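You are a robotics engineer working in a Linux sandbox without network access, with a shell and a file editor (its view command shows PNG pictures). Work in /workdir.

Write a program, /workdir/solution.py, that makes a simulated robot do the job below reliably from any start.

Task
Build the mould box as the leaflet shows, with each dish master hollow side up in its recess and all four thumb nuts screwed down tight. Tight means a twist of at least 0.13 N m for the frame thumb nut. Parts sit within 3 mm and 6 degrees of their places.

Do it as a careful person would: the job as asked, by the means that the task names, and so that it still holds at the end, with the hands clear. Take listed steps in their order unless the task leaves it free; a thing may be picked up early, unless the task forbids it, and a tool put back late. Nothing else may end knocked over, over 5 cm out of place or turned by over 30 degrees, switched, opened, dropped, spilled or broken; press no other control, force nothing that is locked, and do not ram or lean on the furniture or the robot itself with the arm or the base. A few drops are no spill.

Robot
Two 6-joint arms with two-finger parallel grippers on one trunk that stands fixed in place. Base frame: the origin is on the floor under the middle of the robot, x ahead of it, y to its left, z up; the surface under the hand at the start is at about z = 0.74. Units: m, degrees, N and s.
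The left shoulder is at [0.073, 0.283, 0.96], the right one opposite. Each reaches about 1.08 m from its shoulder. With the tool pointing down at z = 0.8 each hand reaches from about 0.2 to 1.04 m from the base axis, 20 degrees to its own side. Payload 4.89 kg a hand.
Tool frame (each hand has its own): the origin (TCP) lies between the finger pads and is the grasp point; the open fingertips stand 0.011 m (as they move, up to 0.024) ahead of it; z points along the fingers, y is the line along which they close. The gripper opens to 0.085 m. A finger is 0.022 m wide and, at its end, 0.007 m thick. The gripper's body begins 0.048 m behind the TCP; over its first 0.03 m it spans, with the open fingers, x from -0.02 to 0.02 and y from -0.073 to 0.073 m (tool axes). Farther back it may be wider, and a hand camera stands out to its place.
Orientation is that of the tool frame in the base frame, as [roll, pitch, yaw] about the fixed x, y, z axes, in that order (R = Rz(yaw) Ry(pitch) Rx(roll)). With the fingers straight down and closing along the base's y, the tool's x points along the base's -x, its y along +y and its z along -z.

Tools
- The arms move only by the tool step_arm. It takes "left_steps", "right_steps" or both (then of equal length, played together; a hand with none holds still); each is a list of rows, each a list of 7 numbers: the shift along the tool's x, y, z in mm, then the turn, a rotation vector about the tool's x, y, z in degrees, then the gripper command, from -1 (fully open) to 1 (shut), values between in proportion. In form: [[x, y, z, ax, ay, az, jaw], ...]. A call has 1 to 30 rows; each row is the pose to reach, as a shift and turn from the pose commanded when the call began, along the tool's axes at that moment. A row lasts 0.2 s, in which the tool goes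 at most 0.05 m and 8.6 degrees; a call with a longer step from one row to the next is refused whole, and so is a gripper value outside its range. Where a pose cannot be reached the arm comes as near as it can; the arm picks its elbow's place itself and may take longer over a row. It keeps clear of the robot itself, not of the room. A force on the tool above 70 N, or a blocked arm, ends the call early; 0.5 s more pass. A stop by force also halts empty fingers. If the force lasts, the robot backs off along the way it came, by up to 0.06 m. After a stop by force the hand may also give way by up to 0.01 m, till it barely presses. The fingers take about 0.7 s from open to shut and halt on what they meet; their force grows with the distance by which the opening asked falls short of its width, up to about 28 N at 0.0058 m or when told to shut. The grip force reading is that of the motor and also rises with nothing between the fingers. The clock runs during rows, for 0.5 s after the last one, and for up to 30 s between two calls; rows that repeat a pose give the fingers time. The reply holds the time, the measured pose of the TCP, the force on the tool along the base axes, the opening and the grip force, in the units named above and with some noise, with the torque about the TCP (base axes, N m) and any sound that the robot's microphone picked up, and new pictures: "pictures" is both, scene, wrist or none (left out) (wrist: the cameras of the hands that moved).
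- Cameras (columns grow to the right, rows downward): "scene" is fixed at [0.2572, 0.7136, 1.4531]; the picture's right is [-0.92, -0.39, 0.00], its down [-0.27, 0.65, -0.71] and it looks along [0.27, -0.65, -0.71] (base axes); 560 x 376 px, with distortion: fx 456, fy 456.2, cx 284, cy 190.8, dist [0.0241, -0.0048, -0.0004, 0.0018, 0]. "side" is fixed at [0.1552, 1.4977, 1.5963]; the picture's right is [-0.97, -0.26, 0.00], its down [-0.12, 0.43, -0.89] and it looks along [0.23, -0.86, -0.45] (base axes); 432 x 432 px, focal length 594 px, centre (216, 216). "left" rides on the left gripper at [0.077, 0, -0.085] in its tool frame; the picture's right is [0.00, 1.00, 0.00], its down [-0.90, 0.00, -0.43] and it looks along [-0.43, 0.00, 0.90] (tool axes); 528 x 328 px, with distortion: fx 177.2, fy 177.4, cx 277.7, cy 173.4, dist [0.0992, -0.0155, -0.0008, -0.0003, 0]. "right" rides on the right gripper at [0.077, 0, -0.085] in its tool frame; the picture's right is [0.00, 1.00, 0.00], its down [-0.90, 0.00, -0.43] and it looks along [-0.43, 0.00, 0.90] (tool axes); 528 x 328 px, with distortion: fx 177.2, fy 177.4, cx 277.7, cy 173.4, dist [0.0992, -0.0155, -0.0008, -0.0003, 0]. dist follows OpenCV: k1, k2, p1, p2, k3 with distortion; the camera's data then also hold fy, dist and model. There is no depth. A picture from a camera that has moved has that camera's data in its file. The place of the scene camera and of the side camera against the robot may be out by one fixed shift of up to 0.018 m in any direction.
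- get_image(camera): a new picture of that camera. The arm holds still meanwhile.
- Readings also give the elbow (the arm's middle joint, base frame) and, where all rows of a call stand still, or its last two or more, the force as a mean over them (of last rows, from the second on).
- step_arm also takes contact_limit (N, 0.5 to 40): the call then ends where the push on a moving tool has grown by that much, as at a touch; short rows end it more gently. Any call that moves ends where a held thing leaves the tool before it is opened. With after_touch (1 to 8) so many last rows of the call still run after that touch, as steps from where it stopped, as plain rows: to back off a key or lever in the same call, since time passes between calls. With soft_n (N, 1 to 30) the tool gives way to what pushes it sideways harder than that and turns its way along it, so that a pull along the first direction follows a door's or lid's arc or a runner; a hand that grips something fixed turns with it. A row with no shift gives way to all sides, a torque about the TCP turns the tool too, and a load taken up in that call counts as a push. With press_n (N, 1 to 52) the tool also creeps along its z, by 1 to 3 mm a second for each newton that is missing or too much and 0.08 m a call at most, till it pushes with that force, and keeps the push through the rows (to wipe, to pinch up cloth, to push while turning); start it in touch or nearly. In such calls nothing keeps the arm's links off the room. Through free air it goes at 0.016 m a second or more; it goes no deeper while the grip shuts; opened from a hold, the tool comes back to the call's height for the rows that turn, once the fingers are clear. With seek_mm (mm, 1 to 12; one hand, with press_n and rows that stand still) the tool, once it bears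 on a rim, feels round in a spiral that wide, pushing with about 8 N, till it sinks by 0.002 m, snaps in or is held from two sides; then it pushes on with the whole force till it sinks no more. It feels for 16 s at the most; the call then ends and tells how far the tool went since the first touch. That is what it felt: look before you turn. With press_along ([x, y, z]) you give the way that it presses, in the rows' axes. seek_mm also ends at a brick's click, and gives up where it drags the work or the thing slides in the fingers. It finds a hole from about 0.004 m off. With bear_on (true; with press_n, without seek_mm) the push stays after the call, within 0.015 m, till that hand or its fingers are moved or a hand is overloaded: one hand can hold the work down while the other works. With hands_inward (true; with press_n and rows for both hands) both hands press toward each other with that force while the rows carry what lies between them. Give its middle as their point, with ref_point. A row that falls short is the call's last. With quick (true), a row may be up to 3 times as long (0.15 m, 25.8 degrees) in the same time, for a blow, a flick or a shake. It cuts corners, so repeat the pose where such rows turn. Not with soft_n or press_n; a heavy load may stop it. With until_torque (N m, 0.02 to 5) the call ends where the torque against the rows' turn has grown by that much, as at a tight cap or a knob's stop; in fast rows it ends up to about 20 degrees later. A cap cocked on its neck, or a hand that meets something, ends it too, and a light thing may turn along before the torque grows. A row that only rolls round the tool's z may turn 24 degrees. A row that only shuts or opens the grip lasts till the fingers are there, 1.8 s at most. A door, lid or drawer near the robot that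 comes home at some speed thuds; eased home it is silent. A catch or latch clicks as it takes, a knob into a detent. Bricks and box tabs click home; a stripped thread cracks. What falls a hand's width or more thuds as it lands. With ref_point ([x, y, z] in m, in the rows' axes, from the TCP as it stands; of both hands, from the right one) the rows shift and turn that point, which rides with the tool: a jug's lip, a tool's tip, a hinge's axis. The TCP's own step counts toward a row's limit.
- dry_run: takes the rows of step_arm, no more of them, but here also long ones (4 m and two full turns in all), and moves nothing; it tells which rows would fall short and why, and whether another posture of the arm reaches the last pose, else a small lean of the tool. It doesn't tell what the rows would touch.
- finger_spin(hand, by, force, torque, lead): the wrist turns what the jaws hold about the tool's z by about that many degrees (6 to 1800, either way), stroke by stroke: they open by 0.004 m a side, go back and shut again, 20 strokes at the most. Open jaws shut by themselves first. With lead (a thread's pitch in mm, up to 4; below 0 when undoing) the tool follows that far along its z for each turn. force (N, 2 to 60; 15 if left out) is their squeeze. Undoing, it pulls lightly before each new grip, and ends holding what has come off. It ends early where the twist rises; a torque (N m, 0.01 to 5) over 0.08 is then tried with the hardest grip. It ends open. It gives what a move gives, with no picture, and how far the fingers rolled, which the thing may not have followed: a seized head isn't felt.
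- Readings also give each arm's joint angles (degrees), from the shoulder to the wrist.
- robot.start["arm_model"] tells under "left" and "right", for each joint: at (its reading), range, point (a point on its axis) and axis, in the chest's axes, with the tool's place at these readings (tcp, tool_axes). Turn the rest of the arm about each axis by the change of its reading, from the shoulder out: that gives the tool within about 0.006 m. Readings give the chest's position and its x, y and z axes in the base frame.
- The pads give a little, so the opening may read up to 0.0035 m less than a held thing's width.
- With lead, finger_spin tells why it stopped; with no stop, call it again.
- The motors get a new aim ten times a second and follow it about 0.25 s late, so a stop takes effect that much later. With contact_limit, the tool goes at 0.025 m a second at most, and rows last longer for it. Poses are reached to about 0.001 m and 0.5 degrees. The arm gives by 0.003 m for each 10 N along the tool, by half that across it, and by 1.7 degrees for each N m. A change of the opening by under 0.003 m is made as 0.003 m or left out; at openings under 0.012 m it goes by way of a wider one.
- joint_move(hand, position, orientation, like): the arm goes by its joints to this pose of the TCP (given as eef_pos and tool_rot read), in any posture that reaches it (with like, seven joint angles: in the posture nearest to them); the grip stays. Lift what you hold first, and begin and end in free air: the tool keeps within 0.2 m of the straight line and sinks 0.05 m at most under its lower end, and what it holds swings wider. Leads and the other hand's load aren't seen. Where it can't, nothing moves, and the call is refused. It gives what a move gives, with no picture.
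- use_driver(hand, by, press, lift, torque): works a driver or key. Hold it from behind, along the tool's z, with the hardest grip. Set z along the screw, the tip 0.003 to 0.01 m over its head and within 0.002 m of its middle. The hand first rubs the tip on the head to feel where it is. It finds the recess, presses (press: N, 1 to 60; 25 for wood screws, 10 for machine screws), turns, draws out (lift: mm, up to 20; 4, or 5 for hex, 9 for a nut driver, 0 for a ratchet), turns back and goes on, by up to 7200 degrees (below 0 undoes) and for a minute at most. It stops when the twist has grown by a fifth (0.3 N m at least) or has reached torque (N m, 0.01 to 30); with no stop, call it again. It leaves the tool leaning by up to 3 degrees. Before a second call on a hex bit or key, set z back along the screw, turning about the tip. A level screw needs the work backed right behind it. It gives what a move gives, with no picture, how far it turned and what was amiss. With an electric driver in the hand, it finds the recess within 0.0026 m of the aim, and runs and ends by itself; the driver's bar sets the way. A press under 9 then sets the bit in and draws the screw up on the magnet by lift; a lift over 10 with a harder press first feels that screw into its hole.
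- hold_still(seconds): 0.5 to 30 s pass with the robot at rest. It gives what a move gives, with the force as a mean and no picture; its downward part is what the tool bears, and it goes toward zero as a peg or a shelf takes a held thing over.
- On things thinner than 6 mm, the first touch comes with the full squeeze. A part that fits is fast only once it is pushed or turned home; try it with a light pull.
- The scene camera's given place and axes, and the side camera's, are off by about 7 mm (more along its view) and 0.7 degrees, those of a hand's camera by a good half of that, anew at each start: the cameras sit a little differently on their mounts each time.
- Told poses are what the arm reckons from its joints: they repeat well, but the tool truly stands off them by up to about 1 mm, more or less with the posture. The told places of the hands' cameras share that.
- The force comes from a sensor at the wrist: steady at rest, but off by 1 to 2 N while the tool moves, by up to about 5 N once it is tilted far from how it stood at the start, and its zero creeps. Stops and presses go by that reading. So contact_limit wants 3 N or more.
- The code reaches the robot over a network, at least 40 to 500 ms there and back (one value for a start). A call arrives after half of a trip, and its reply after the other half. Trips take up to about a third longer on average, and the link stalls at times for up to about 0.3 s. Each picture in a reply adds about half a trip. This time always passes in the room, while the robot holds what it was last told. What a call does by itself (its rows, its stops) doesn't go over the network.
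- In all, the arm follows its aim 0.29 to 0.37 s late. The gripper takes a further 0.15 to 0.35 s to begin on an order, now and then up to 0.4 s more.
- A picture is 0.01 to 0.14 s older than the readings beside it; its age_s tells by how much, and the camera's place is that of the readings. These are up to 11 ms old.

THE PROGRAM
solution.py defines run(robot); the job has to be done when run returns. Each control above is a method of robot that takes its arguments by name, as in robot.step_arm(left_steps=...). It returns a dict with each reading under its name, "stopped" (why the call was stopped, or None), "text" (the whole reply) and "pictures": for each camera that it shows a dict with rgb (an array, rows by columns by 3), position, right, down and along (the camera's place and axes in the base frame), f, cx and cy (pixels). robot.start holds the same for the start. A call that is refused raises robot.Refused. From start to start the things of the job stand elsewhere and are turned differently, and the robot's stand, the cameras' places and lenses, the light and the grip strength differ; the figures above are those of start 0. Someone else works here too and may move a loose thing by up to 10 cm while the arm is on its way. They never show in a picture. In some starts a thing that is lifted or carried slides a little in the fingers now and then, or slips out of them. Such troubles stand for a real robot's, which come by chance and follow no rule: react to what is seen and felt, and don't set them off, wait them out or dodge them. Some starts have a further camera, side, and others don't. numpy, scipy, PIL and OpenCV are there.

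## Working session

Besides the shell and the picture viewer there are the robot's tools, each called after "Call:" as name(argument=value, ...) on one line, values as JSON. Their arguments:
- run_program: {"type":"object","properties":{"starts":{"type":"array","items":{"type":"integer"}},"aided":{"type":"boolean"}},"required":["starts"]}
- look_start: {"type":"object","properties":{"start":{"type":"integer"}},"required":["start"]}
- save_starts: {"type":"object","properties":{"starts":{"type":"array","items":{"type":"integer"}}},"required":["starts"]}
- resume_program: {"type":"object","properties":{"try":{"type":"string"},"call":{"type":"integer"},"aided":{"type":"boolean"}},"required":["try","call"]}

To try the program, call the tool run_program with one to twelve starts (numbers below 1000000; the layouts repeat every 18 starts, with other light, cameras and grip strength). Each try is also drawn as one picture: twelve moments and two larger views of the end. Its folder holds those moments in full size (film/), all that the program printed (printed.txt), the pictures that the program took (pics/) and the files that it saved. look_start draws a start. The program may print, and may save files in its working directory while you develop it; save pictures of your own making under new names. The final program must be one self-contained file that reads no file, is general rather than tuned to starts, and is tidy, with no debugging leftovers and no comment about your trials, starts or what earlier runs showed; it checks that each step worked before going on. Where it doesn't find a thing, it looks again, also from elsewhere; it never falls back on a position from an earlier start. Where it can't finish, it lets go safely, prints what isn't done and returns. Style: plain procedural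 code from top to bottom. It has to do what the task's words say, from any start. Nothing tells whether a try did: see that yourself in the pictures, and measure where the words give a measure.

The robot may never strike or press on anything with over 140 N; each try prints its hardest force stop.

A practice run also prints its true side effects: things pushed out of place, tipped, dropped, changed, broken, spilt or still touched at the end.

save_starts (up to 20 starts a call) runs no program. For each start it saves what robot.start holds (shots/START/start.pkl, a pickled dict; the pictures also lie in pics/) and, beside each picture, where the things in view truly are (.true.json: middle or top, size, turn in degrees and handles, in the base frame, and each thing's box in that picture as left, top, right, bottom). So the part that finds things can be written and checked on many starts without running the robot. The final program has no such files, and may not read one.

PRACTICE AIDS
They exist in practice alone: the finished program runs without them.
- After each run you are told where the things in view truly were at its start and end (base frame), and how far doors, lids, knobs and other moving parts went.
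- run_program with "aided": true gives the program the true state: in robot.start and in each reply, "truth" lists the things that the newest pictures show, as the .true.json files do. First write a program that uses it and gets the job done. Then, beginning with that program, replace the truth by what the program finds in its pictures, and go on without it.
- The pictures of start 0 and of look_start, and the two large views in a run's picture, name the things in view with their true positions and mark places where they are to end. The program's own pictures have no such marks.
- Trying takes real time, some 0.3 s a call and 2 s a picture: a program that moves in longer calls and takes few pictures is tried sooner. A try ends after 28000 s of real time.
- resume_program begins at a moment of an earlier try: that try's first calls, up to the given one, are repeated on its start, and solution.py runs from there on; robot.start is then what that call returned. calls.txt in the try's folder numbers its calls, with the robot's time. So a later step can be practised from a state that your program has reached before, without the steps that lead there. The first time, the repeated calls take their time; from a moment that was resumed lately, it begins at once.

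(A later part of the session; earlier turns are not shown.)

Call:
run_program(starts=[32,33,35,18,19,20,23,24,26,34])

```text
start 32: the program ran to its end; ended at 2236 s after 880 calls; force stops 0; side effects: none; picture: runs/028_start32/film.png
truly, at the start (base frame, m): mould box base middle [0.626, 0.063, 0.792], turned -90.0 degrees; round dish master middle [0.415, 0.359, 0.761], turned -84.0 degrees; hexagonal dish master middle [0.397, 0.171, 0.759], turned -60.0 degrees; square dish master middle [0.424, 0.479, 0.758], turned -109.0 degrees; triangular dish master middle [0.473, 0.24, 0.761], turned -1.0 degrees; orange divider middle [0.443, -0.22, 0.773], turned -90.0 degrees; teal divider middle [0.495, -0.221, 0.773], turned -90.0 degrees; grooved corner post middle [0.386, 0.291, 0.767], turned -95.0 degrees; grooved corner post middle [0.467, 0.085, 0.776], turned 6.0 degrees; grooved corner post middle [0.479, -0.056, 0.776], turned 61.0 degrees; grooved corner post middle [0.382, 0.042, 0.767], turned -6.0 degrees; wall panel middle [0.547, -0.221, 0.775], turned -90.0 degrees; wall panel middle [0.599, -0.221, 0.775], turned -90.0 degrees; wall panel middle [0.651, -0.222, 0.775], turned -90.0 degrees; wall panel middle [0.703, -0.222, 0.775], turned -90.0 degrees; top frame middle [0.636, 0.333, 0.765], turned -90.0 degrees
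truly, at the end (base frame, m): mould box base middle [0.625, 0.064, 0.792], turned -90.0 degrees; round dish master middle [0.665, 0.104, 0.778], turned -77.0 degrees; hexagonal dish master middle [0.666, 0.024, 0.778], turned -30.0 degrees; square dish master middle [0.586, 0.104, 0.778], turned -90.0 degrees; triangular dish master middle [0.577, 0.014, 0.778], turned 30.0 degrees; orange divider middle [0.626, 0.064, 0.788], turned 90.0 degrees; teal divider middle [0.625, 0.064, 0.788], turned 0.0 degrees; grooved corner post middle [0.71, -0.021, 0.794], turned -90.0 degrees; grooved corner post middle [0.71, 0.148, 0.794], turned 0.0 degrees; grooved corner post middle [0.541, 0.149, 0.794], turned 90.0 degrees; grooved corner post middle [0.54, -0.021, 0.794], turned 0.0 degrees; wall panel middle [0.625, -0.021, 0.796], turned 180.0 degrees; wall panel middle [0.541, 0.065, 0.796], turned -90.0 degrees; wall panel middle [0.71, 0.064, 0.796], turned -90.0 degrees; wall panel middle [0.626, 0.148, 0.796], turned 180.0 degrees; top frame middle [0.626, 0.064, 0.825], turned -90.0 degrees
The mould box is built.

start 33: the program ran to its end; ended at 2197 s after 926 calls; force stops 0; side effects: none; picture: runs/028_start33/film.png
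truly, at the start (base frame, m): mould box base middle [0.727, -0.053, 0.792], turned -179.0 degrees; round dish master middle [0.506, 0.031, 0.76], turned 10.0 degrees; hexagonal dish master middle [0.5, 0.172, 0.757], turned -70.0 degrees; square dish master middle [0.588, 0.369, 0.761], turned -115.0 degrees; triangular dish master middle [0.512, 0.32, 0.76], turned -100.0 degrees; orange divider middle [0.543, -0.308, 0.773], turned -91.0 degrees; teal divider middle [0.595, -0.309, 0.773], turned -91.0 degrees; grooved corner post middle [0.481, -0.084, 0.767], turned 121.0 degrees; grooved corner post middle [0.684, 0.098, 0.776], turned 37.0 degrees; grooved corner post middle [0.583, -0.049, 0.776], turned 24.0 degrees; grooved corner post middle [0.51, -0.249, 0.776], turned -178.0 degrees; wall panel middle [0.647, -0.31, 0.775], turned -91.0 degrees; wall panel middle [0.699, -0.312, 0.775], turned -91.0 degrees; wall panel middle [0.751, -0.313, 0.775], turned -91.0 degrees; wall panel middle [0.803, -0.314, 0.775], turned -91.0 degrees; top frame middle [0.746, 0.242, 0.765], turned -91.0 degrees
truly, at the end (base frame, m): mould box base middle [0.726, -0.053, 0.792], turned -179.0 degrees; round dish master middle [0.767, -0.092, 0.778], turned 0.0 degrees; hexagonal dish master middle [0.687, -0.093, 0.778], turned -59.0 degrees; square dish master middle [0.766, -0.012, 0.778], turned -89.0 degrees; triangular dish master middle [0.686, -0.011, 0.778], turned -179.0 degrees; orange divider middle [0.726, -0.053, 0.788], turned -179.0 degrees; teal divider middle [0.727, -0.052, 0.788], turned -90.0 degrees; grooved corner post middle [0.812, -0.137, 0.794], turned 91.0 degrees; grooved corner post middle [0.811, 0.033, 0.794], turned 0.0 degrees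; grooved corner post middle [0.64, 0.031, 0.794], turned 1.0 degrees; grooved corner post middle [0.642, -0.139, 0.794], turned 179.0 degrees; wall panel middle [0.728, -0.138, 0.796], turned -180.0 degrees; wall panel middle [0.642, -0.054, 0.796], turned 91.0 degrees; wall panel middle [0.726, 0.032, 0.796], turned -179.0 degrees; wall panel middle [0.811, -0.053, 0.796], turned -89.0 degrees; top frame middle [0.726, -0.053, 0.825], turned -89.0 degrees
The mould box is built.

start 35: the program ran to its end; ended at 2088 s after 1308 calls; force stops 0; side effects: none; picture: runs/028_start35/film.png
truly, at the start (base frame, m): mould box base middle [0.519, 0.104, 0.789], turned 176.0 degrees; round dish master middle [0.32, 0.356, 0.761], turned 78.0 degrees; hexagonal dish master middle [0.256, -0.072, 0.761], turned -36.0 degrees; square dish master middle [0.229, 0.462, 0.757], turned 169.0 degrees; triangular dish master middle [0.314, 0.227, 0.761], turned 163.0 degrees; orange divider middle [0.292, -0.216, 0.773], turned -89.0 degrees; teal divider middle [0.344, -0.216, 0.773], turned -89.0 degrees; grooved corner post middle [0.253, 0.255, 0.776], turned 142.0 degrees; grooved corner post middle [0.368, 0.157, 0.776], turned 104.0 degrees; grooved corner post middle [0.352, -0.103, 0.776], turned 17.0 degrees; grooved corner post middle [0.404, -0.099, 0.776], turned -91.0 degrees; wall panel middle [0.396, -0.215, 0.775], turned -89.0 degrees; wall panel middle [0.448, -0.215, 0.775], turned -89.0 degrees; wall panel middle [0.5, -0.214, 0.775], turned -89.0 degrees; wall panel middle [0.552, -0.214, 0.775], turned -89.0 degrees; top frame middle [0.477, 0.34, 0.765], turned -89.0 degrees
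truly, at the end (base frame, m): mould box base middle [0.519, 0.104, 0.789], turned 175.0 degrees; round dish master middle [0.555, 0.061, 0.773], turned 48.0 degrees; hexagonal dish master middle [0.475, 0.068, 0.777], turned -4.0 degrees; square dish master middle [0.562, 0.141, 0.773], turned -5.0 degrees; triangular dish master middle [0.483, 0.149, 0.776], turned 175.0 degrees; orange divider middle [0.518, 0.104, 0.785], turned -5.0 degrees; teal divider middle [0.519, 0.104, 0.785], turned 85.0 degrees; grooved corner post middle [0.427, 0.027, 0.795], turned 175.0 degrees; grooved corner post middle [0.442, 0.196, 0.794], turned 85.0 degrees; grooved corner post middle [0.596, 0.012, 0.788], turned -4.0 degrees; grooved corner post middle [0.611, 0.182, 0.787], turned -96.0 degrees; wall panel middle [0.512, 0.019, 0.793], turned -5.0 degrees; wall panel middle [0.604, 0.097, 0.789], turned 85.0 degrees; wall panel middle [0.527, 0.189, 0.793], turned -5.0 degrees; wall panel middle [0.435, 0.112, 0.796], turned 85.0 degrees; top frame middle [0.521, 0.104, 0.822], turned -95.0 degrees
Trying again: the grip missed the round dish.
Trying again: the round dish is not where it was.
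Trying again: the square dish has slipped out of the fingers.
Trying again: the square dish cannot be gripped where it lies.
Trying again: the post has slipped out of the fingers.
Trying again: the wall has slipped out of the fingers.
The mould box is built.

start 18: the program ran to its end; ended at 2145 s after 872 calls; force stops 0; side effects: none; picture: runs/028_start18/film.png
truly, at the start (base frame, m): mould box base middle [0.674, 0.005, 0.792], turned -91.0 degrees; round dish master middle [0.467, 0.208, 0.761], turned 150.0 degrees; hexagonal dish master middle [0.512, -0.094, 0.761], turned -160.0 degrees; square dish master middle [0.547, 0.38, 0.761], turned -175.0 degrees; triangular dish master middle [0.433, 0.3, 0.756], turned -171.0 degrees; orange divider middle [0.488, -0.278, 0.773], turned -91.0 degrees; teal divider middle [0.54, -0.278, 0.773], turned -91.0 degrees; grooved corner post middle [0.497, -0.158, 0.776], turned 152.0 degrees; grooved corner post middle [0.664, -0.134, 0.776], turned 40.0 degrees; grooved corner post middle [0.431, -0.239, 0.767], turned -67.0 degrees; grooved corner post middle [0.452, -0.293, 0.776], turned 89.0 degrees; wall panel middle [0.592, -0.279, 0.775], turned -91.0 degrees; wall panel middle [0.644, -0.28, 0.775], turned -91.0 degrees; wall panel middle [0.696, -0.28, 0.775], turned -91.0 degrees; wall panel middle [0.748, -0.281, 0.775], turned -91.0 degrees; top frame middle [0.685, 0.275, 0.765], turned -91.0 degrees
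truly, at the end (base frame, m): mould box base middle [0.673, 0.006, 0.792], turned -91.0 degrees; round dish master middle [0.713, 0.045, 0.778], turned 139.0 degrees; hexagonal dish master middle [0.713, -0.035, 0.778], turned 149.0 degrees; square dish master middle [0.633, 0.046, 0.778], turned 179.0 degrees; triangular dish master middle [0.636, -0.044, 0.778], turned 149.0 degrees; orange divider middle [0.673, 0.006, 0.788], turned 89.0 degrees; teal divider middle [0.672, 0.006, 0.788], turned 179.0 degrees; grooved corner post middle [0.587, -0.078, 0.794], turned 179.0 degrees; grooved corner post middle [0.759, 0.09, 0.794], turned 0.0 degrees; grooved corner post middle [0.757, -0.08, 0.794], turned -91.0 degrees; grooved corner post middle [0.589, 0.092, 0.794], turned 90.0 degrees; wall panel middle [0.672, -0.079, 0.796], turned 179.0 degrees; wall panel middle [0.674, 0.09, 0.796], turned 179.0 degrees; wall panel middle [0.758, 0.005, 0.796], turned -91.0 degrees; wall panel middle [0.588, 0.008, 0.796], turned -91.0 degrees; top frame middle [0.673, 0.006, 0.825], turned -91.0 degrees
The mould box is built.

start 19: the program crashed; ended at 1797 s after 875 calls; force stops 0; side effects: none; picture: runs/028_start19/film.png
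truly, at the start (base frame, m): mould box base middle [0.719, -0.152, 0.792], turned -92.0 degrees; round dish master middle [0.463, 0.175, 0.76], turned 132.0 degrees; hexagonal dish master middle [0.485, 0.027, 0.761], turned -98.0 degrees; square dish master middle [0.547, 0.26, 0.761], turned 68.0 degrees; triangular dish master middle [0.544, 0.104, 0.761], turned -138.0 degrees; orange divider middle [0.498, -0.377, 0.773], turned -91.0 degrees; teal divider middle [0.55, -0.378, 0.773], turned -91.0 degrees; grooved corner post middle [0.482, -0.03, 0.776], turned 114.0 degrees; grooved corner post middle [0.618, -0.01, 0.776], turned -179.0 degrees; grooved corner post middle [0.439, -0.38, 0.767], turned -70.0 degrees; grooved corner post middle [0.467, -0.278, 0.776], turned -122.0 degrees; wall panel middle [0.602, -0.379, 0.775], turned -91.0 degrees; wall panel middle [0.654, -0.38, 0.775], turned -91.0 degrees; wall panel middle [0.706, -0.381, 0.775], turned -91.0 degrees; wall panel middle [0.758, -0.382, 0.775], turned -91.0 degrees; top frame middle [0.697, 0.174, 0.765], turned -91.0 degrees
truly, at the end (base frame, m): mould box base middle [0.718, -0.152, 0.792], turned -93.0 degrees; round dish master middle [0.76, -0.114, 0.778], turned 122.0 degrees; hexagonal dish master middle [0.756, -0.194, 0.778], turned -152.0 degrees; square dish master middle [0.68, -0.11, 0.778], turned 87.0 degrees; triangular dish master middle [0.674, -0.189, 0.778], turned -93.0 degrees; orange divider middle [0.718, -0.152, 0.788], turned -93.0 degrees; teal divider middle [0.717, -0.152, 0.788], turned 177.0 degrees; grooved corner post middle [0.629, -0.232, 0.794], turned 87.0 degrees; grooved corner post middle [0.807, -0.071, 0.794], turned -93.0 degrees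; grooved corner post middle [0.798, -0.242, 0.794], turned -93.0 degrees; grooved corner post middle [0.637, -0.063, 0.794], turned -94.0 degrees; wall panel middle [0.714, -0.237, 0.796], turned 177.0 degrees; wall panel middle [0.722, -0.068, 0.796], turned 177.0 degrees; wall panel middle [0.633, -0.147, 0.796], turned -93.0 degrees; wall panel middle [0.802, -0.157, 0.796], turned -93.0 degrees; top frame middle [0.718, -0.152, 0.825], turned -93.0 degrees
Trying again: the nut has slipped out of the fingers.
Trying again: the nut has slipped out of the fingers.
Trying again: the nut has slipped out of the fingers.
Trying again: the nut has slipped out of the fingers.
Traceback (most recent call last):
  File "solution.py", line 1812, in run
    try: _run(robot)
         ~~~~^^^^^^^
  File "solution.py", line 1750, in run
    build(*step)
    ~~~~~^^^^^^^
  File "solution.py", line 1716, in build
    if not (loose_parts(kind) or search(kind)):
                                 ~~~~~~^^^^^^
  File "solution.py", line 1817, in search
    if world.searches > 2: raise RuntimeError("too many searches")
                           ^^^^^^^^^^^^^^^^^^^^^^^^^^^^^^^^^^^^^^^
RuntimeError: too many searches

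start 20: the program crashed; ended at 3077 s after 1313 calls; force stops 0; side effects: none; picture: runs/028_start20/film.png
truly, at the start (base frame, m): mould box base middle [0.647, -0.038, 0.792], turned -78.0 degrees; round dish master middle [0.415, 0.274, 0.761], turned 123.0 degrees; hexagonal dish master middle [0.462, 0.027, 0.761], turned 24.0 degrees; square dish master middle [0.451, 0.382, 0.757], turned -86.0 degrees; triangular dish master middle [0.372, 0.37, 0.754], turned 37.0 degrees; orange divider middle [0.434, -0.319, 0.773], turned -90.0 degrees; teal divider middle [0.486, -0.319, 0.773], turned -90.0 degrees; grooved corner post middle [0.395, -0.075, 0.776], turned -170.0 degrees; grooved corner post middle [0.488, 0.138, 0.776], turned 63.0 degrees; grooved corner post middle [0.488, -0.201, 0.776], turned -110.0 degrees; grooved corner post middle [0.397, -0.231, 0.776], turned 102.0 degrees; wall panel middle [0.538, -0.319, 0.775], turned -90.0 degrees; wall panel middle [0.59, -0.319, 0.775], turned -90.0 degrees; wall panel middle [0.642, -0.319, 0.775], turned -90.0 degrees; wall panel middle [0.694, -0.319, 0.775], turned -90.0 degrees; top frame middle [0.624, 0.236, 0.765], turned -90.0 degrees
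truly, at the end (base frame, m): mould box base middle [0.646, -0.037, 0.792], turned -78.0 degrees; round dish master middle [0.676, 0.011, 0.778], turned 108.0 degrees; hexagonal dish master middle [0.693, -0.067, 0.778], turned 42.0 degrees; square dish master middle [0.599, -0.005, 0.778], turned -78.0 degrees; triangular dish master middle [0.609, -0.095, 0.778], turned 41.0 degrees; orange divider middle [0.646, -0.036, 0.788], turned 102.0 degrees; teal divider middle [0.646, -0.037, 0.788], turned -168.0 degrees; grooved corner post middle [0.545, 0.029, 0.794], turned -168.0 degrees; grooved corner post middle [0.58, -0.137, 0.794], turned 101.0 degrees; grooved corner post middle [0.712, 0.064, 0.794], turned -78.0 degrees; grooved corner post middle [0.746, -0.102, 0.794], turned 101.0 degrees; wall panel middle [0.663, -0.119, 0.796], turned -168.0 degrees; wall panel middle [0.629, 0.046, 0.796], turned -168.0 degrees; wall panel middle [0.729, -0.019, 0.796], turned -78.0 degrees; wall panel middle [0.563, -0.054, 0.796], turned -78.0 degrees; top frame middle [0.646, -0.037, 0.825], turned -78.0 degrees
Trying again: the nut has slipped out of the fingers.
Trying again: the nut has slipped out of the fingers.
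Trying again: the nut does not take its thread.
Trying again: the nut does not take its thread.
Trying again: the nut has slipped out of the fingers.
Trying again: the nut does not get tight.
Trying again: the nut does not get tight.
Trying again: the nut does not get tight.
Traceback (most recent call last):
  File "solution.py", line 1812, in run
    try: _run(robot)
         ~~~~^^^^^^^
  File "solution.py", line 1750, in run
    build(*step)
    ~~~~~^^^^^^^
  File "solution.py", line 1716, in build
    if not (loose_parts(kind) or search(kind)):
                                 ~~~~~~^^^^^^
  File "solution.py", line 1817, in search
    if world.searches > 2: raise RuntimeError("too many searches")
                           ^^^^^^^^^^^^^^^^^^^^^^^^^^^^^^^^^^^^^^^
RuntimeError: too many searches

start 23: the program ran to its end; ended at 2224 s after 980 calls; force stops 0; side effects: none; picture: runs/028_start23/film.png
truly, at the start (base frame, m): mould box base middle [0.66, -0.101, 0.792], turned -86.0 degrees; round dish master middle [0.468, 0.318, 0.758], turned -24.0 degrees; hexagonal dish master middle [0.411, -0.178, 0.761], turned 106.0 degrees; square dish master middle [0.39, 0.271, 0.758], turned 0.0 degrees; triangular dish master middle [0.451, 0.111, 0.761], turned -60.0 degrees; orange divider middle [0.443, -0.38, 0.773], turned -90.0 degrees; teal divider middle [0.495, -0.379, 0.773], turned -90.0 degrees; grooved corner post middle [0.505, -0.207, 0.776], turned -18.0 degrees; grooved corner post middle [0.555, -0.272, 0.776], turned 178.0 degrees; grooved corner post middle [0.414, -0.377, 0.776], turned 94.0 degrees; grooved corner post middle [0.379, -0.03, 0.767], turned 172.0 degrees; wall panel middle [0.547, -0.379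, 0.775], turned -90.0 degrees; wall panel middle [0.599, -0.379, 0.775], turned -90.0 degrees; wall panel middle [0.651, -0.378, 0.775], turned -90.0 degrees; wall panel middle [0.703, -0.378, 0.775], turned -90.0 degrees; top frame middle [0.629, 0.176, 0.765], turned -90.0 degrees
truly, at the end (base frame, m): mould box base middle [0.66, -0.1, 0.792], turned -86.0 degrees; round dish master middle [0.696, -0.058, 0.778], turned -24.0 degrees; hexagonal dish master middle [0.702, -0.137, 0.778], turned 94.0 degrees; square dish master middle [0.617, -0.064, 0.778], turned 4.0 degrees; triangular dish master middle [0.62, -0.143, 0.778], turned -86.0 degrees; orange divider middle [0.66, -0.1, 0.788], turned 94.0 degrees; teal divider middle [0.66, -0.1, 0.788], turned 4.0 degrees; grooved corner post middle [0.569, -0.022, 0.794], turned 5.0 degrees; grooved corner post middle [0.581, -0.191, 0.794], turned 94.0 degrees; grooved corner post middle [0.751, -0.179, 0.794], turned 94.0 degrees; grooved corner post middle [0.739, -0.009, 0.794], turned -176.0 degrees; wall panel middle [0.744, -0.094, 0.796], turned -86.0 degrees; wall panel middle [0.665, -0.185, 0.796], turned 4.0 degrees; wall panel middle [0.654, -0.016, 0.796], turned 4.0 degrees; wall panel middle [0.575, -0.106, 0.796], turned -86.0 degrees; top frame middle [0.659, -0.1, 0.825], turned -86.0 degrees
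Trying again: the nut does not take its thread.
Trying again: the nut has slipped out of the fingers.
The mould box is built.

start 24: the program ran to its end; ended at 2077 s after 1008 calls; force stops 0; side effects: none; picture: runs/028_start24/film.png
truly, at the start (base frame, m): mould box base middle [0.491, 0.053, 0.792], turned -176.0 degrees; round dish master middle [0.237, 0.446, 0.757], turned -152.0 degrees; hexagonal dish master middle [0.31, 0.177, 0.761], turned -75.0 degrees; square dish master middle [0.316, 0.245, 0.761], turned 61.0 degrees; triangular dish master middle [0.238, 0.212, 0.757], turned -4.0 degrees; orange divider middle [0.298, -0.228, 0.773], turned -90.0 degrees; teal divider middle [0.35, -0.228, 0.773], turned -90.0 degrees; grooved corner post middle [0.329, 0.118, 0.776], turned -113.0 degrees; grooved corner post middle [0.481, -0.118, 0.776], turned -85.0 degrees; grooved corner post middle [0.229, -0.256, 0.753], turned -176.0 degrees; grooved corner post middle [0.233, 0.037, 0.767], turned 10.0 degrees; wall panel middle [0.402, -0.228, 0.775], turned -90.0 degrees; wall panel middle [0.454, -0.227, 0.775], turned -90.0 degrees; wall panel middle [0.506, -0.227, 0.775], turned -90.0 degrees; wall panel middle [0.558, -0.226, 0.775], turned -90.0 degrees; top frame middle [0.483, 0.328, 0.765], turned -90.0 degrees
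truly, at the end (base frame, m): mould box base middle [0.49, 0.054, 0.792], turned -176.0 degrees; round dish master middle [0.533, 0.017, 0.778], turned -129.0 degrees; hexagonal dish master middle [0.453, 0.012, 0.778], turned 4.0 degrees; square dish master middle [0.528, 0.096, 0.778], turned 93.0 degrees; triangular dish master middle [0.438, 0.087, 0.778], turned 64.0 degrees; orange divider middle [0.491, 0.054, 0.788], turned 4.0 degrees; teal divider middle [0.49, 0.054, 0.788], turned -87.0 degrees; grooved corner post middle [0.411, -0.036, 0.794], turned -87.0 degrees; grooved corner post middle [0.569, 0.145, 0.794], turned -86.0 degrees; grooved corner post middle [0.4, 0.134, 0.794], turned -176.0 degrees; grooved corner post middle [0.581, -0.025, 0.794], turned 4.0 degrees; wall panel middle [0.485, 0.14, 0.796], turned 4.0 degrees; wall panel middle [0.575, 0.06, 0.796], turned -86.0 degrees; wall panel middle [0.495, -0.03, 0.796], turned 4.0 degrees; wall panel middle [0.406, 0.05, 0.796], turned -86.0 degrees; top frame middle [0.491, 0.055, 0.825], turned -86.0 degrees
Looking again: the base is not seen well enough.
The mould box is built.

start 26: the program ran to its end; ended at 1940 s after 914 calls; force stops 0; side effects: none; picture: runs/028_start26/film.png
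truly, at the start (base frame, m): mould box base middle [0.682, -0.03, 0.792], turned -94.0 degrees; round dish master middle [0.479, 0.371, 0.758], turned 8.0 degrees; hexagonal dish master middle [0.477, -0.024, 0.761], turned 84.0 degrees; square dish master middle [0.47, 0.308, 0.757], turned -89.0 degrees; triangular dish master middle [0.537, 0.099, 0.761], turned 51.0 degrees; orange divider middle [0.479, -0.301, 0.773], turned -94.0 degrees; teal divider middle [0.531, -0.305, 0.773], turned -94.0 degrees; grooved corner post middle [0.504, -0.189, 0.776], turned 148.0 degrees; grooved corner post middle [0.431, 0.159, 0.753], turned 88.0 degrees; grooved corner post middle [0.554, -0.181, 0.776], turned -157.0 degrees; grooved corner post middle [0.701, -0.19, 0.776], turned 49.0 degrees; wall panel middle [0.582, -0.309, 0.775], turned -94.0 degrees; wall panel middle [0.634, -0.312, 0.775], turned -94.0 degrees; wall panel middle [0.686, -0.316, 0.775], turned -94.0 degrees; wall panel middle [0.738, -0.32, 0.775], turned -94.0 degrees; top frame middle [0.71, 0.238, 0.765], turned -94.0 degrees
truly, at the end (base frame, m): mould box base middle [0.681, -0.03, 0.792], turned -94.0 degrees; round dish master middle [0.724, 0.007, 0.778], turned -36.0 degrees; hexagonal dish master middle [0.717, -0.072, 0.778], turned 85.0 degrees; square dish master middle [0.644, 0.013, 0.778], turned -94.0 degrees; triangular dish master middle [0.629, -0.076, 0.778], turned 26.0 degrees; orange divider middle [0.681, -0.029, 0.788], turned -94.0 degrees; teal divider middle [0.681, -0.029, 0.788], turned 176.0 degrees; grooved corner post middle [0.603, 0.062, 0.794], turned 176.0 degrees; grooved corner post middle [0.772, 0.049, 0.794], turned 85.0 degrees; grooved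 corner post middle [0.59, -0.107, 0.794], turned 175.0 degrees; grooved corner post middle [0.758, -0.121, 0.794], turned 86.0 degrees; wall panel middle [0.674, -0.114, 0.796], turned 176.0 degrees; wall panel middle [0.687, 0.055, 0.796], turned 175.0 degrees; wall panel middle [0.765, -0.035, 0.796], turned -94.0 degrees; wall panel middle [0.597, -0.022, 0.796], turned -94.0 degrees; top frame middle [0.681, -0.03, 0.825], turned -94.0 degrees
The mould box is built.

start 34: the program ran to its end; ended at 2093 s after 867 calls; force stops 0; side effects: none; picture: runs/028_start34/film.png
truly, at the start (base frame, m): mould box base middle [0.647, 0.012, 0.792], turned -110.0 degrees; round dish master middle [0.43, 0.284, 0.761], turned -74.0 degrees; hexagonal dish master middle [0.391, 0.137, 0.759], turned -14.0 degrees; square dish master middle [0.403, 0.363, 0.761], turned 169.0 degrees; triangular dish master middle [0.469, 0.174, 0.761], turned -13.0 degrees; orange divider middle [0.434, -0.283, 0.773], turned -91.0 degrees; teal divider middle [0.486, -0.284, 0.773], turned -91.0 degrees; grooved corner post middle [0.554, -0.167, 0.776], turned -108.0 degrees; grooved corner post middle [0.398, -0.337, 0.776], turned -168.0 degrees; grooved corner post middle [0.472, 0.108, 0.776], turned -18.0 degrees; grooved corner post middle [0.726, -0.166, 0.776], turned 46.0 degrees; wall panel middle [0.538, -0.284, 0.775], turned -91.0 degrees; wall panel middle [0.59, -0.285, 0.775], turned -91.0 degrees; wall panel middle [0.642, -0.285, 0.775], turned -91.0 degrees; wall panel middle [0.694, -0.286, 0.775], turned -91.0 degrees; top frame middle [0.629, 0.27, 0.765], turned -91.0 degrees
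truly, at the end (base frame, m): mould box base middle [0.646, 0.012, 0.792], turned -110.0 degrees; round dish master middle [0.697, 0.035, 0.778], turned -86.0 degrees; hexagonal dish master middle [0.67, -0.04, 0.778], turned -50.0 degrees; square dish master middle [0.623, 0.063, 0.778], turned 160.0 degrees; triangular dish master middle [0.584, -0.018, 0.778], turned 10.0 degrees; orange divider middle [0.646, 0.012, 0.788], turned 70.0 degrees; teal divider middle [0.646, 0.012, 0.788], turned 160.0 degrees; grooved corner post middle [0.595, 0.12, 0.794], turned -110.0 degrees; grooved corner post middle [0.697, -0.097, 0.794], turned 160.0 degrees; grooved corner post middle [0.537, -0.039, 0.794], turned -21.0 degrees; grooved corner post middle [0.755, 0.062, 0.794], turned 70.0 degrees; wall panel middle [0.617, -0.068, 0.796], turned 160.0 degrees; wall panel middle [0.567, 0.041, 0.796], turned -110.0 degrees; wall panel middle [0.726, -0.017, 0.796], turned -110.0 degrees; wall panel middle [0.676, 0.091, 0.796], turned 160.0 degrees; top frame middle [0.647, 0.011, 0.825], turned -110.0 degrees
Trying again: the grip missed the nut.
Trying again: the nut is not where it was.
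The mould box is built.
```

```bash
cd /workdir
awk '$1>=1150' runs/028_start19/notes.txt | grep -v "ABOUT" | cut -c1-150 | head -75
```

```text
 1157 #639   refit nut view 138 [ 560.2 -178.3  755.1] tilt 0 moved [-0.3  1.6 -0. ] 0.81
 1165 #645   gripped 139 [-1.2  0.  -0. ] seeming [-0.2  0.2 -1.7] 0.82
 1167 #646 plan nut right cost 8 open 38 width 21.6 grip 29 heading -4 lean 0 -> heading -1 [ 632.7 -234.7  833.5]
 1170 #648   hold 140 [-0.1  0.   0. ]
 1170 #648     base [-0.6  1.9  0.3  0.   0.   0.5] 0.68
 1173 #650   hold 141 [-0. -0. -0.]
 1173 #650     base [-0.8  1.5  0.3  0.   0.   0.4] 0.68
 1177 #652   touch 7.30 [1.6 0.5 0.8] w 21.6
 1182 #655   pull 0.30 8.80 [ 0.4 -2.6 -0.2] w 21.6
 1185 #657    stop: stopped in row 3 (right hand): the held thing left the tool; the commanded pose is now the measured one
 1185 #657 TROUBLE the nut has slipped out of the fingers 
 1195 #665 STEP nut
 1209 #671   refit nut view 147 [727.  144.2 755. ] tilt 0 moved [ 1.2  0.3 -0.2] 0.83
 1218 #677   gripped 148 [-0.7  0.  -0. ] seeming [-0.2  0.2 -1. ] 0.80
 1220 #678 plan nut right cost 40 open 38 width 21.6 grip 29 heading -13 lean 0 -> heading -1 [ 802.7 -239.   833.3]
 1228 #681   hold 149 [-0.3  0.  -0. ]
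 1228 #681     base [-2.3 -0.4  0.3  0.  -0.  -0.6] 0.65
 1230 #683   hold 150 [-0.2  0.  -0. ]
 1230 #683     base [-2.3 -0.5  0.3  0.  -0.  -0.6] 0.67
 1234 #685   touch 7.31 [0.7 0.  0.5] w 21.6
 1239 #688   pull 3.00 7.01 [ 2.  -3.  -2.8] w 21.3
 1246 #692 STEP nut
 1251 #694     base [-3.2  0.2  0.3 -0.   0.  -0.3] 0.73
 1418 #723   spun 1950.00 [-0.3 -0.1 -0.1] [0.5 0.4 0.1] w 33.6
 1429 #730     base [-2.3 -1.   1.4  0.2 -0.  -0.7] 0.75
 1429 #730   seated 0.66 0.77 [-0.4  0.   1.9 -0.1 -0.4  0. ] [0.5 0.2 0.6] w 85.1
 1429 #730   placed [-0.6 -0.3  1.9  0.4 -0.1  0. ] 0.77 [0.5 0.2 0.6] w 85.1
 1429 #730 STEP nut
 1447 #736   refit nut view 155 [728.4  37.2 755.1] tilt 0 moved [ 1.1  0.5 -0.1] 0.80
 1464 #742   gripped 156 [-0.5  0.  -0. ] seeming [-0.5  0.5 -1.3] 0.79
 1466 #743 plan nut right cost 46 open 38 width 21.6 grip 29 heading -4 lean 0 -> heading -2 [806.3 -70.1 833.3]
 1469 #745   hold 157 [0.1 0.1 0. ]
 1469 #745     base [ 1.  -0.8  0.3 -0.  -0.  -0.2] 0.67
 1472 #747   hold 158 [-0.  0.  0.]
 1472 #747     base [ 1.  -0.2  0.3  0.  -0.  -0.2] 0.66
 1475 #749   touch 7.80 [0.7 0.6 0.6] w 21.6
 1481 #752   pull 5.70 7.60 [-1.2 -0.3 -5.4] w 21.6
 1486 #756 STEP nut
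 1492 #758     base [ 0.8  0.4  0.4  0.   0.  -0.4] 0.66
 1650 #785   spun 1877.00 [ 0.4 -0.4 -0.8] [0.9 0.2 0.4] w 33.6
 1661 #792     base [ 0.9 -0.2  1.8 -0.  -0.1 -0.4] 0.75
 1661 #792   seated 0.76 0.80 [-0.2 -0.3  0.9 -0.2 -0.6 -0. ] [ 0.5 -0.3  0.7] w 85.1
 1661 #792   placed [-0.1  0.4  0.   0.   0.   0.1] 0.76 [ 0.5 -0.3  0.7] w 85.1
 1661 #792 STEP nut
 1671 #798   refit nut view 163 [ 628.8 -231.3  841.7] tilt 0 moved [-0.7  1.  -2.1] 0.69
 1676 #802   refit nut view 164 [ 628.5 -231.9  842.9] tilt 0 moved [-0.3 -0.6  1.2] 0.71
 1684 #808   gripped 165 [0.1 0.1 0. ] seeming [-1.   1.3 -0.4] 0.81
 1686 #809    stop: stopped in row 3 (right hand): the held thing left the tool; the commanded pose is now the measured one
 1686 #809 TROUBLE the nut has slipped out of the fingers 
 1697 #817 SEARCH
 1716 #825 STEP nut
 1727 #831   refit nut view 175 [ 628.8 -232.1  842. ] tilt 0 moved [ 1.5 -0.8  0.3] 0.65
 1734 #837   gripped 176 [0.2 0.1 0. ] seeming [-0.7  0.9 -1.4] 0.83
 1736 #838    stop: stopped in row 3 (right hand): the held thing left the tool; the commanded pose is now the measured one
 1736 #838 TROUBLE the nut has slipped out of the fingers 
 1748 #846 SEARCH
 1768 #854 STEP nut
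 1776 #860   refit nut view 186 [ 628.2 -232.2  841.9] tilt 0 moved [ 0.9 -1.   0.7] 0.67
 1783 #866   gripped 187 [-0.1  0.   0. ] seeming [-0.7  0.9 -0.8] 0.83
 1785 #867    stop: stopped in row 3 (right hand): the held thing left the tool; the commanded pose is now the measured one
 1785 #867 TROUBLE the nut has slipped out of the fingers 
 1797 #875 Traceback (most recent call last):
  File "solution.py", line 1812, in run
    try: _run(robot)
         ~~~~^^^^^^^
  File "solution.py", line 1750, in run
    build(*step)
    ~~~~~^^^^^^^
  File "solution.py", line 1716, in build
    if not (loose_parts(kind) or search(kind)):
                                 ~~~~~~^^^^^^
  File "solution.py", line 1817, in search
    if world.searches > 2: raise RuntimeError("too many searches")
                           ^^^^^^^^^^^^^^^^^^^^^^^^^^^^^^^^^^^^^^^
RuntimeError: too many searches
```

```bash
cd /workdir; wc -l src/*.py; cat src/85_build.py
```

```text
   35 src/00_head.py
  151 src/10_geometry.py
  122 src/20_shapes.py
  125 src/30_motion.py
  148 src/40_vision.py
   85 src/50_find.py
  122 src/55_colour.py
  148 src/60_things.py
   91 src/62_fallen.py
  112 src/65_survey.py
  146 src/70_plan.py
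  170 src/80_handle.py
  185 src/85_build.py
  117 src/90_job.py
 1757 total


# ---------------------------------------------------------------- building in

SEARCH = at_height(np.array([(0, 0), (0, 0.9), (0, -0.9), (1.1, 0.6), (-1.1, -0.6), (1.1, -0.6), (-1.1, 0.6)]), 0)
TIGHT = 0.13


def built_shape():
    """The base together with what has been built onto it."""
    parts = [(np.eye(4), world.base.shape)] + [(thing.seat, thing.shape) for thing in world.things if thing.seat is not None]
    return make_shape(np.vstack([moved_edges(seat, shape.edges) for seat, shape in parts]),
                      [planes for seat, shape in parts for planes in moved_solids(seat, shape.solids)], world.base.shape.corners, 1)


def measure_base(views, others=(), slack=(2, 2, 0.1, 0.03, 0.03, 0.3)):
    """The base's pose as these views show it."""
    loose = [planes for thing in neighbours(world.base.pose[:3, 3], 50) if thing.seat is None and thing.kind in SMALL_PARTS
             for planes in moved_solids(thing.pose, thing.shape.solids)]
    base, backing = fit(views, built_shape(), world.base.pose, slack, (4, 3, 2, 1.5), loose + list(others))
    note("base", base, backing)
    if backing < 0.4:
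        world.base_lost = True
        raise Trouble("the base is not where it was")
    return base


def book_base(pose):
    world.base.pose, world.base_lost = pose, False
    for thing in world.things:
        if thing.seat is not None:
            thing.pose = pose @ thing.seat


def find_base_again():
    middle, shape = world.base.pose[:2, 3], built_shape()
    views = views_round_base("left", world.base.pose)[:3]
    found = find_flat(views, SHAPES["base"], BASE_TOP, (10, 10, 3, 1, 1, 3), (), middle - 130, middle + 130)[0]
    guesses = [world.base.pose] + [found @ flat(yaw=yaw) for yaw in (0, 90, 180, 270)]
    pose, backing = best_fit(views, shape, guesses, (5, 5, 3, 1, 1, 3))
    if backing > 0.4:
        book_base(pose)


def line_up(plan, seat):
    """Looks at the part and the base together. Gives the tool pose that puts the part on its seat."""
    view = measure_hold(plan)
    return measure_base([view], moved_solids(view.tool @ plan.held, plan.shape.solids, 1.5)) @ seat @ inverse(plan.held)


def hover_over(plan, seat, entry):
    """Brings the part to just above the height at which it enters. Gives the tool pose that puts it on its seat,
    or None if it meets something on the way."""
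    travel(plan.hand, raised(world.base.pose @ seat @ inverse(plan.held), entry + 25))
    if steer(plan.hand, raised(line_up(plan, seat), entry + 4), pace=5, rest=1, contact_limit=5):
        return line_up(plan, seat)
    note("met", plan)
    return None


def seated(left, entry):
    return left < min(entry / 2, 4)


def slide_home(plan, goal, entry):
    """Lowers the part, giving way to whatever pushes it sideways. Where one end of a wall catches on its post,
    the wall is shifted toward the other. Gives how far above its seat the part stays."""
    hand, left = plan.hand, entry + 3
    steer(hand, raised(goal, left), pace=8, contact_limit=5)
    free = felt_by(hand)
    for _ in range(9):
        entering = plan.kind == "wall" and left > entry - 8
        steer(hand, raised(goal, left - 6 if entering else -4), pace=3, contact_limit=5)
        move(hand, raised(world.aim[hand], -2.5))
        push = felt_by(hand) - free
        left, sideways = tool(hand)[2, 3] - goal[2, 3], np.linalg.norm(push[:2])
        lever = push[3:] @ tool(hand)[:3, 1] / max(push[2], 1) - plan.held[0, 3]
        note("insert", plan, left, push[:3], lever)
        shift = np.r_[push[:2] / max(5, sideways), 0] * (sideways > 1.2)
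        goal = shifted(goal, shift)
        if entering and push[2] > 2.5 and abs(lever) > 45 and left > entry - 8:
            goal, left = shifted(goal, -0.6 * np.sign(lever) * goal[:3, 0]), entry + 3
            move(hand, raised(world.aim[hand], 7), pace=4)
            steer(hand, raised(goal, left))
            continue
        move(hand, shifted(world.aim[hand], shift + UP * np.clip(push[2] / 3.3, 0, 2.5)))
        if push[2] > 3.5 and (sideways < 1.2 or seated(left, entry)):
            break
    return left


def record_seated(hand, thing, seat):
    """Looks at a part that has just been let go, and books it as built in if it sits on its seat."""
    thing.pose = world.base.pose @ seat
    move(hand, opening=OPEN)
    views = [look(hand), side_view(hand, thing, world.aim[hand])]
    base = measure_base(views, moved_solids(thing.pose, thing.shape.solids, 1.5), (2, 2, 2, 0.3, 0.3, 0.3))
    others, guesses = screens_at(thing.pose[:3, 3], thing), [raised(base @ seat, height) for height in (0, 4, 8)]
    pose, backing = fit(views, thing.shape, base @ seat, (2, 2, 0.1, 0.1, 0.1, 3), (3, 2, 1.5), others)
    elsewhere = best_fit(views, thing.shape, guesses, (2, 2, 2, 2, 2, 3), (4, 3, 2, 1.5), others)
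    note("seated", SimpleNamespace(hand=hand), backing, elsewhere[1], difference(elsewhere[0], pose))
    if elsewhere[1] > backing + 0.1:
        pose, backing = elsewhere
    off = difference(inverse(base) @ pose, seat)
    note("placed", SimpleNamespace(hand=hand), off, backing)
    if backing < 0.5 or np.linalg.norm(off[:2]) > 2.5 or off[2] > 3.5 or np.linalg.norm(off[3:5]) > 4:
        thing.pose = pose
        raise Trouble(f"the {thing.kind} does not sit as it should")
    thing.seat = nudged(seat, off * (1, 1, 0, 0, 0, 1))
    book_base(nudged(world.base.pose, difference(base, world.base.pose) * (0.5, 0.5, 0, 0, 0, 0.5)))


def build_in(plan, seat, entry):
    """Sets the held part on its seat. Where it stays on the rim, it is tried a little to the side."""
    hand = plan.hand
    for shift in SEARCH[:3] if plan.kind in PANELS else SEARCH:
        goal = hover_over(plan, seat, entry)
        left = entry + 25 if goal is None else slide_home(plan, shifted(goal, plan.goal[:3, :3] @ shift), entry)
        if seated(left, entry) or (plan.kind == "post" and left < entry - 25):
            let_go(hand, plan.grasp.width + 8)
            return record_seated(hand, add_thing(plan.kind, world.base.pose @ seat), seat)
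        move(hand, raised(world.aim[hand], max(entry - left, 0) + 12), pace=8, rest=1)
        if plan.kind in PANELS and abs(left - entry) > 2:
            break
    raise Trouble(f"the {plan.kind} does not go in")


def start_thread(plan, seat, entry):
    """Sets the nut on its stud and turns it till a light pull shows that the thread has taken."""
    hand = plan.hand
    for shift in SEARCH:
        goal = hover_over(plan, seat, entry)
        if goal is None:
            break
        free, goal = felt_by(hand), shifted(goal, shift)
        steer(hand, raised(goal, entry + 2), raised(goal, -1), pace=2, contact_limit=3)
        note("touch", plan, tool(hand)[2, 3] - goal[2, 3])
        start, stud = raised(world.aim[hand], -1), make_pose((goal @ plan.held)[:3, 3], world.base.pose[:3, :3])
        move(hand, *(stud @ flat(0, 0, -turn / 360, -turn) @ inverse(stud) @ start for turn in range(0, 89, 8)))
        move(hand, raised(world.aim[hand], 3))
        pull = free[2] - felt_by(hand)[2]
        note("pull", plan, pull, tool(hand)[2, 3] - goal[2, 3])
        if pull > 1.8:
            move(hand, raised(world.aim[hand], -pull / 3))
            let_go(hand, 38)
            return add_thing("nut", world.base.pose @ raised(seat, entry))
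        move(hand, raised(world.aim[hand], 10))
    raise Trouble("the nut does not take its thread")


def over_nut(nut):
    """The tool pose in which a stroke on the nut begins; the camera then stays on the robot's side."""
    tilt = spin(np.degrees(np.cross(UP, world.base.pose[:3, 2])))
    return backed(make_pose(nut[:3, 3], tilt @ pointing_down((0, 0, 0), 75)[:3, :3]), fingertip(22) - 2.5)


def spin_down(seat, strokes):
    """Turns the nut on this stud, which has about so many strokes to go, till the wrist feels it tight.
    Where the fingers slip before that, less of a margin will do. Gives the hand that did it."""
    start = over_nut(world.base.pose @ seat)
    hand = min(HANDS, key=lambda hand: strain(hand, start) + 10 * (hand in world.parked))
    world.opening[hand] = 38
    start = over_nut(measure_base([view_from(hand, raised(start, 30))]) @ seat)
    stopped = not steer(hand, raised(start, 20), start, pace=5, contact_limit=6)
    start = world.aim[hand]
    for margin in [0.07] * (strokes + 4) + [0.04] * 4 + [0.02] * 4:
        if not stopped:
            move(hand, start, turn_pace=23)
            stopped = command("finger_spin", hand=hand, by=150, force=28, torque=TIGHT + margin, lead=1.0)["stopped"]
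            world.aim[hand], world.opening[hand] = tool(hand), opening_of(hand)
    tight = "twist" in str(stopped) and opening_of(hand) > 26
    note("spun", SimpleNamespace(hand=hand), world.__dict__.pop("rolled", 0), difference(tool(hand), start)[:3])
    let_go(hand, 36)
    if not tight:
        raise Trouble("the nut does not get tight")
    return hand


def screw_down(nut, seat):
    try:
        hand = spin_down(seat, 13)
    except Trouble:
        lose(nut)
        raise
    record_seated(hand, nut, seat)
```

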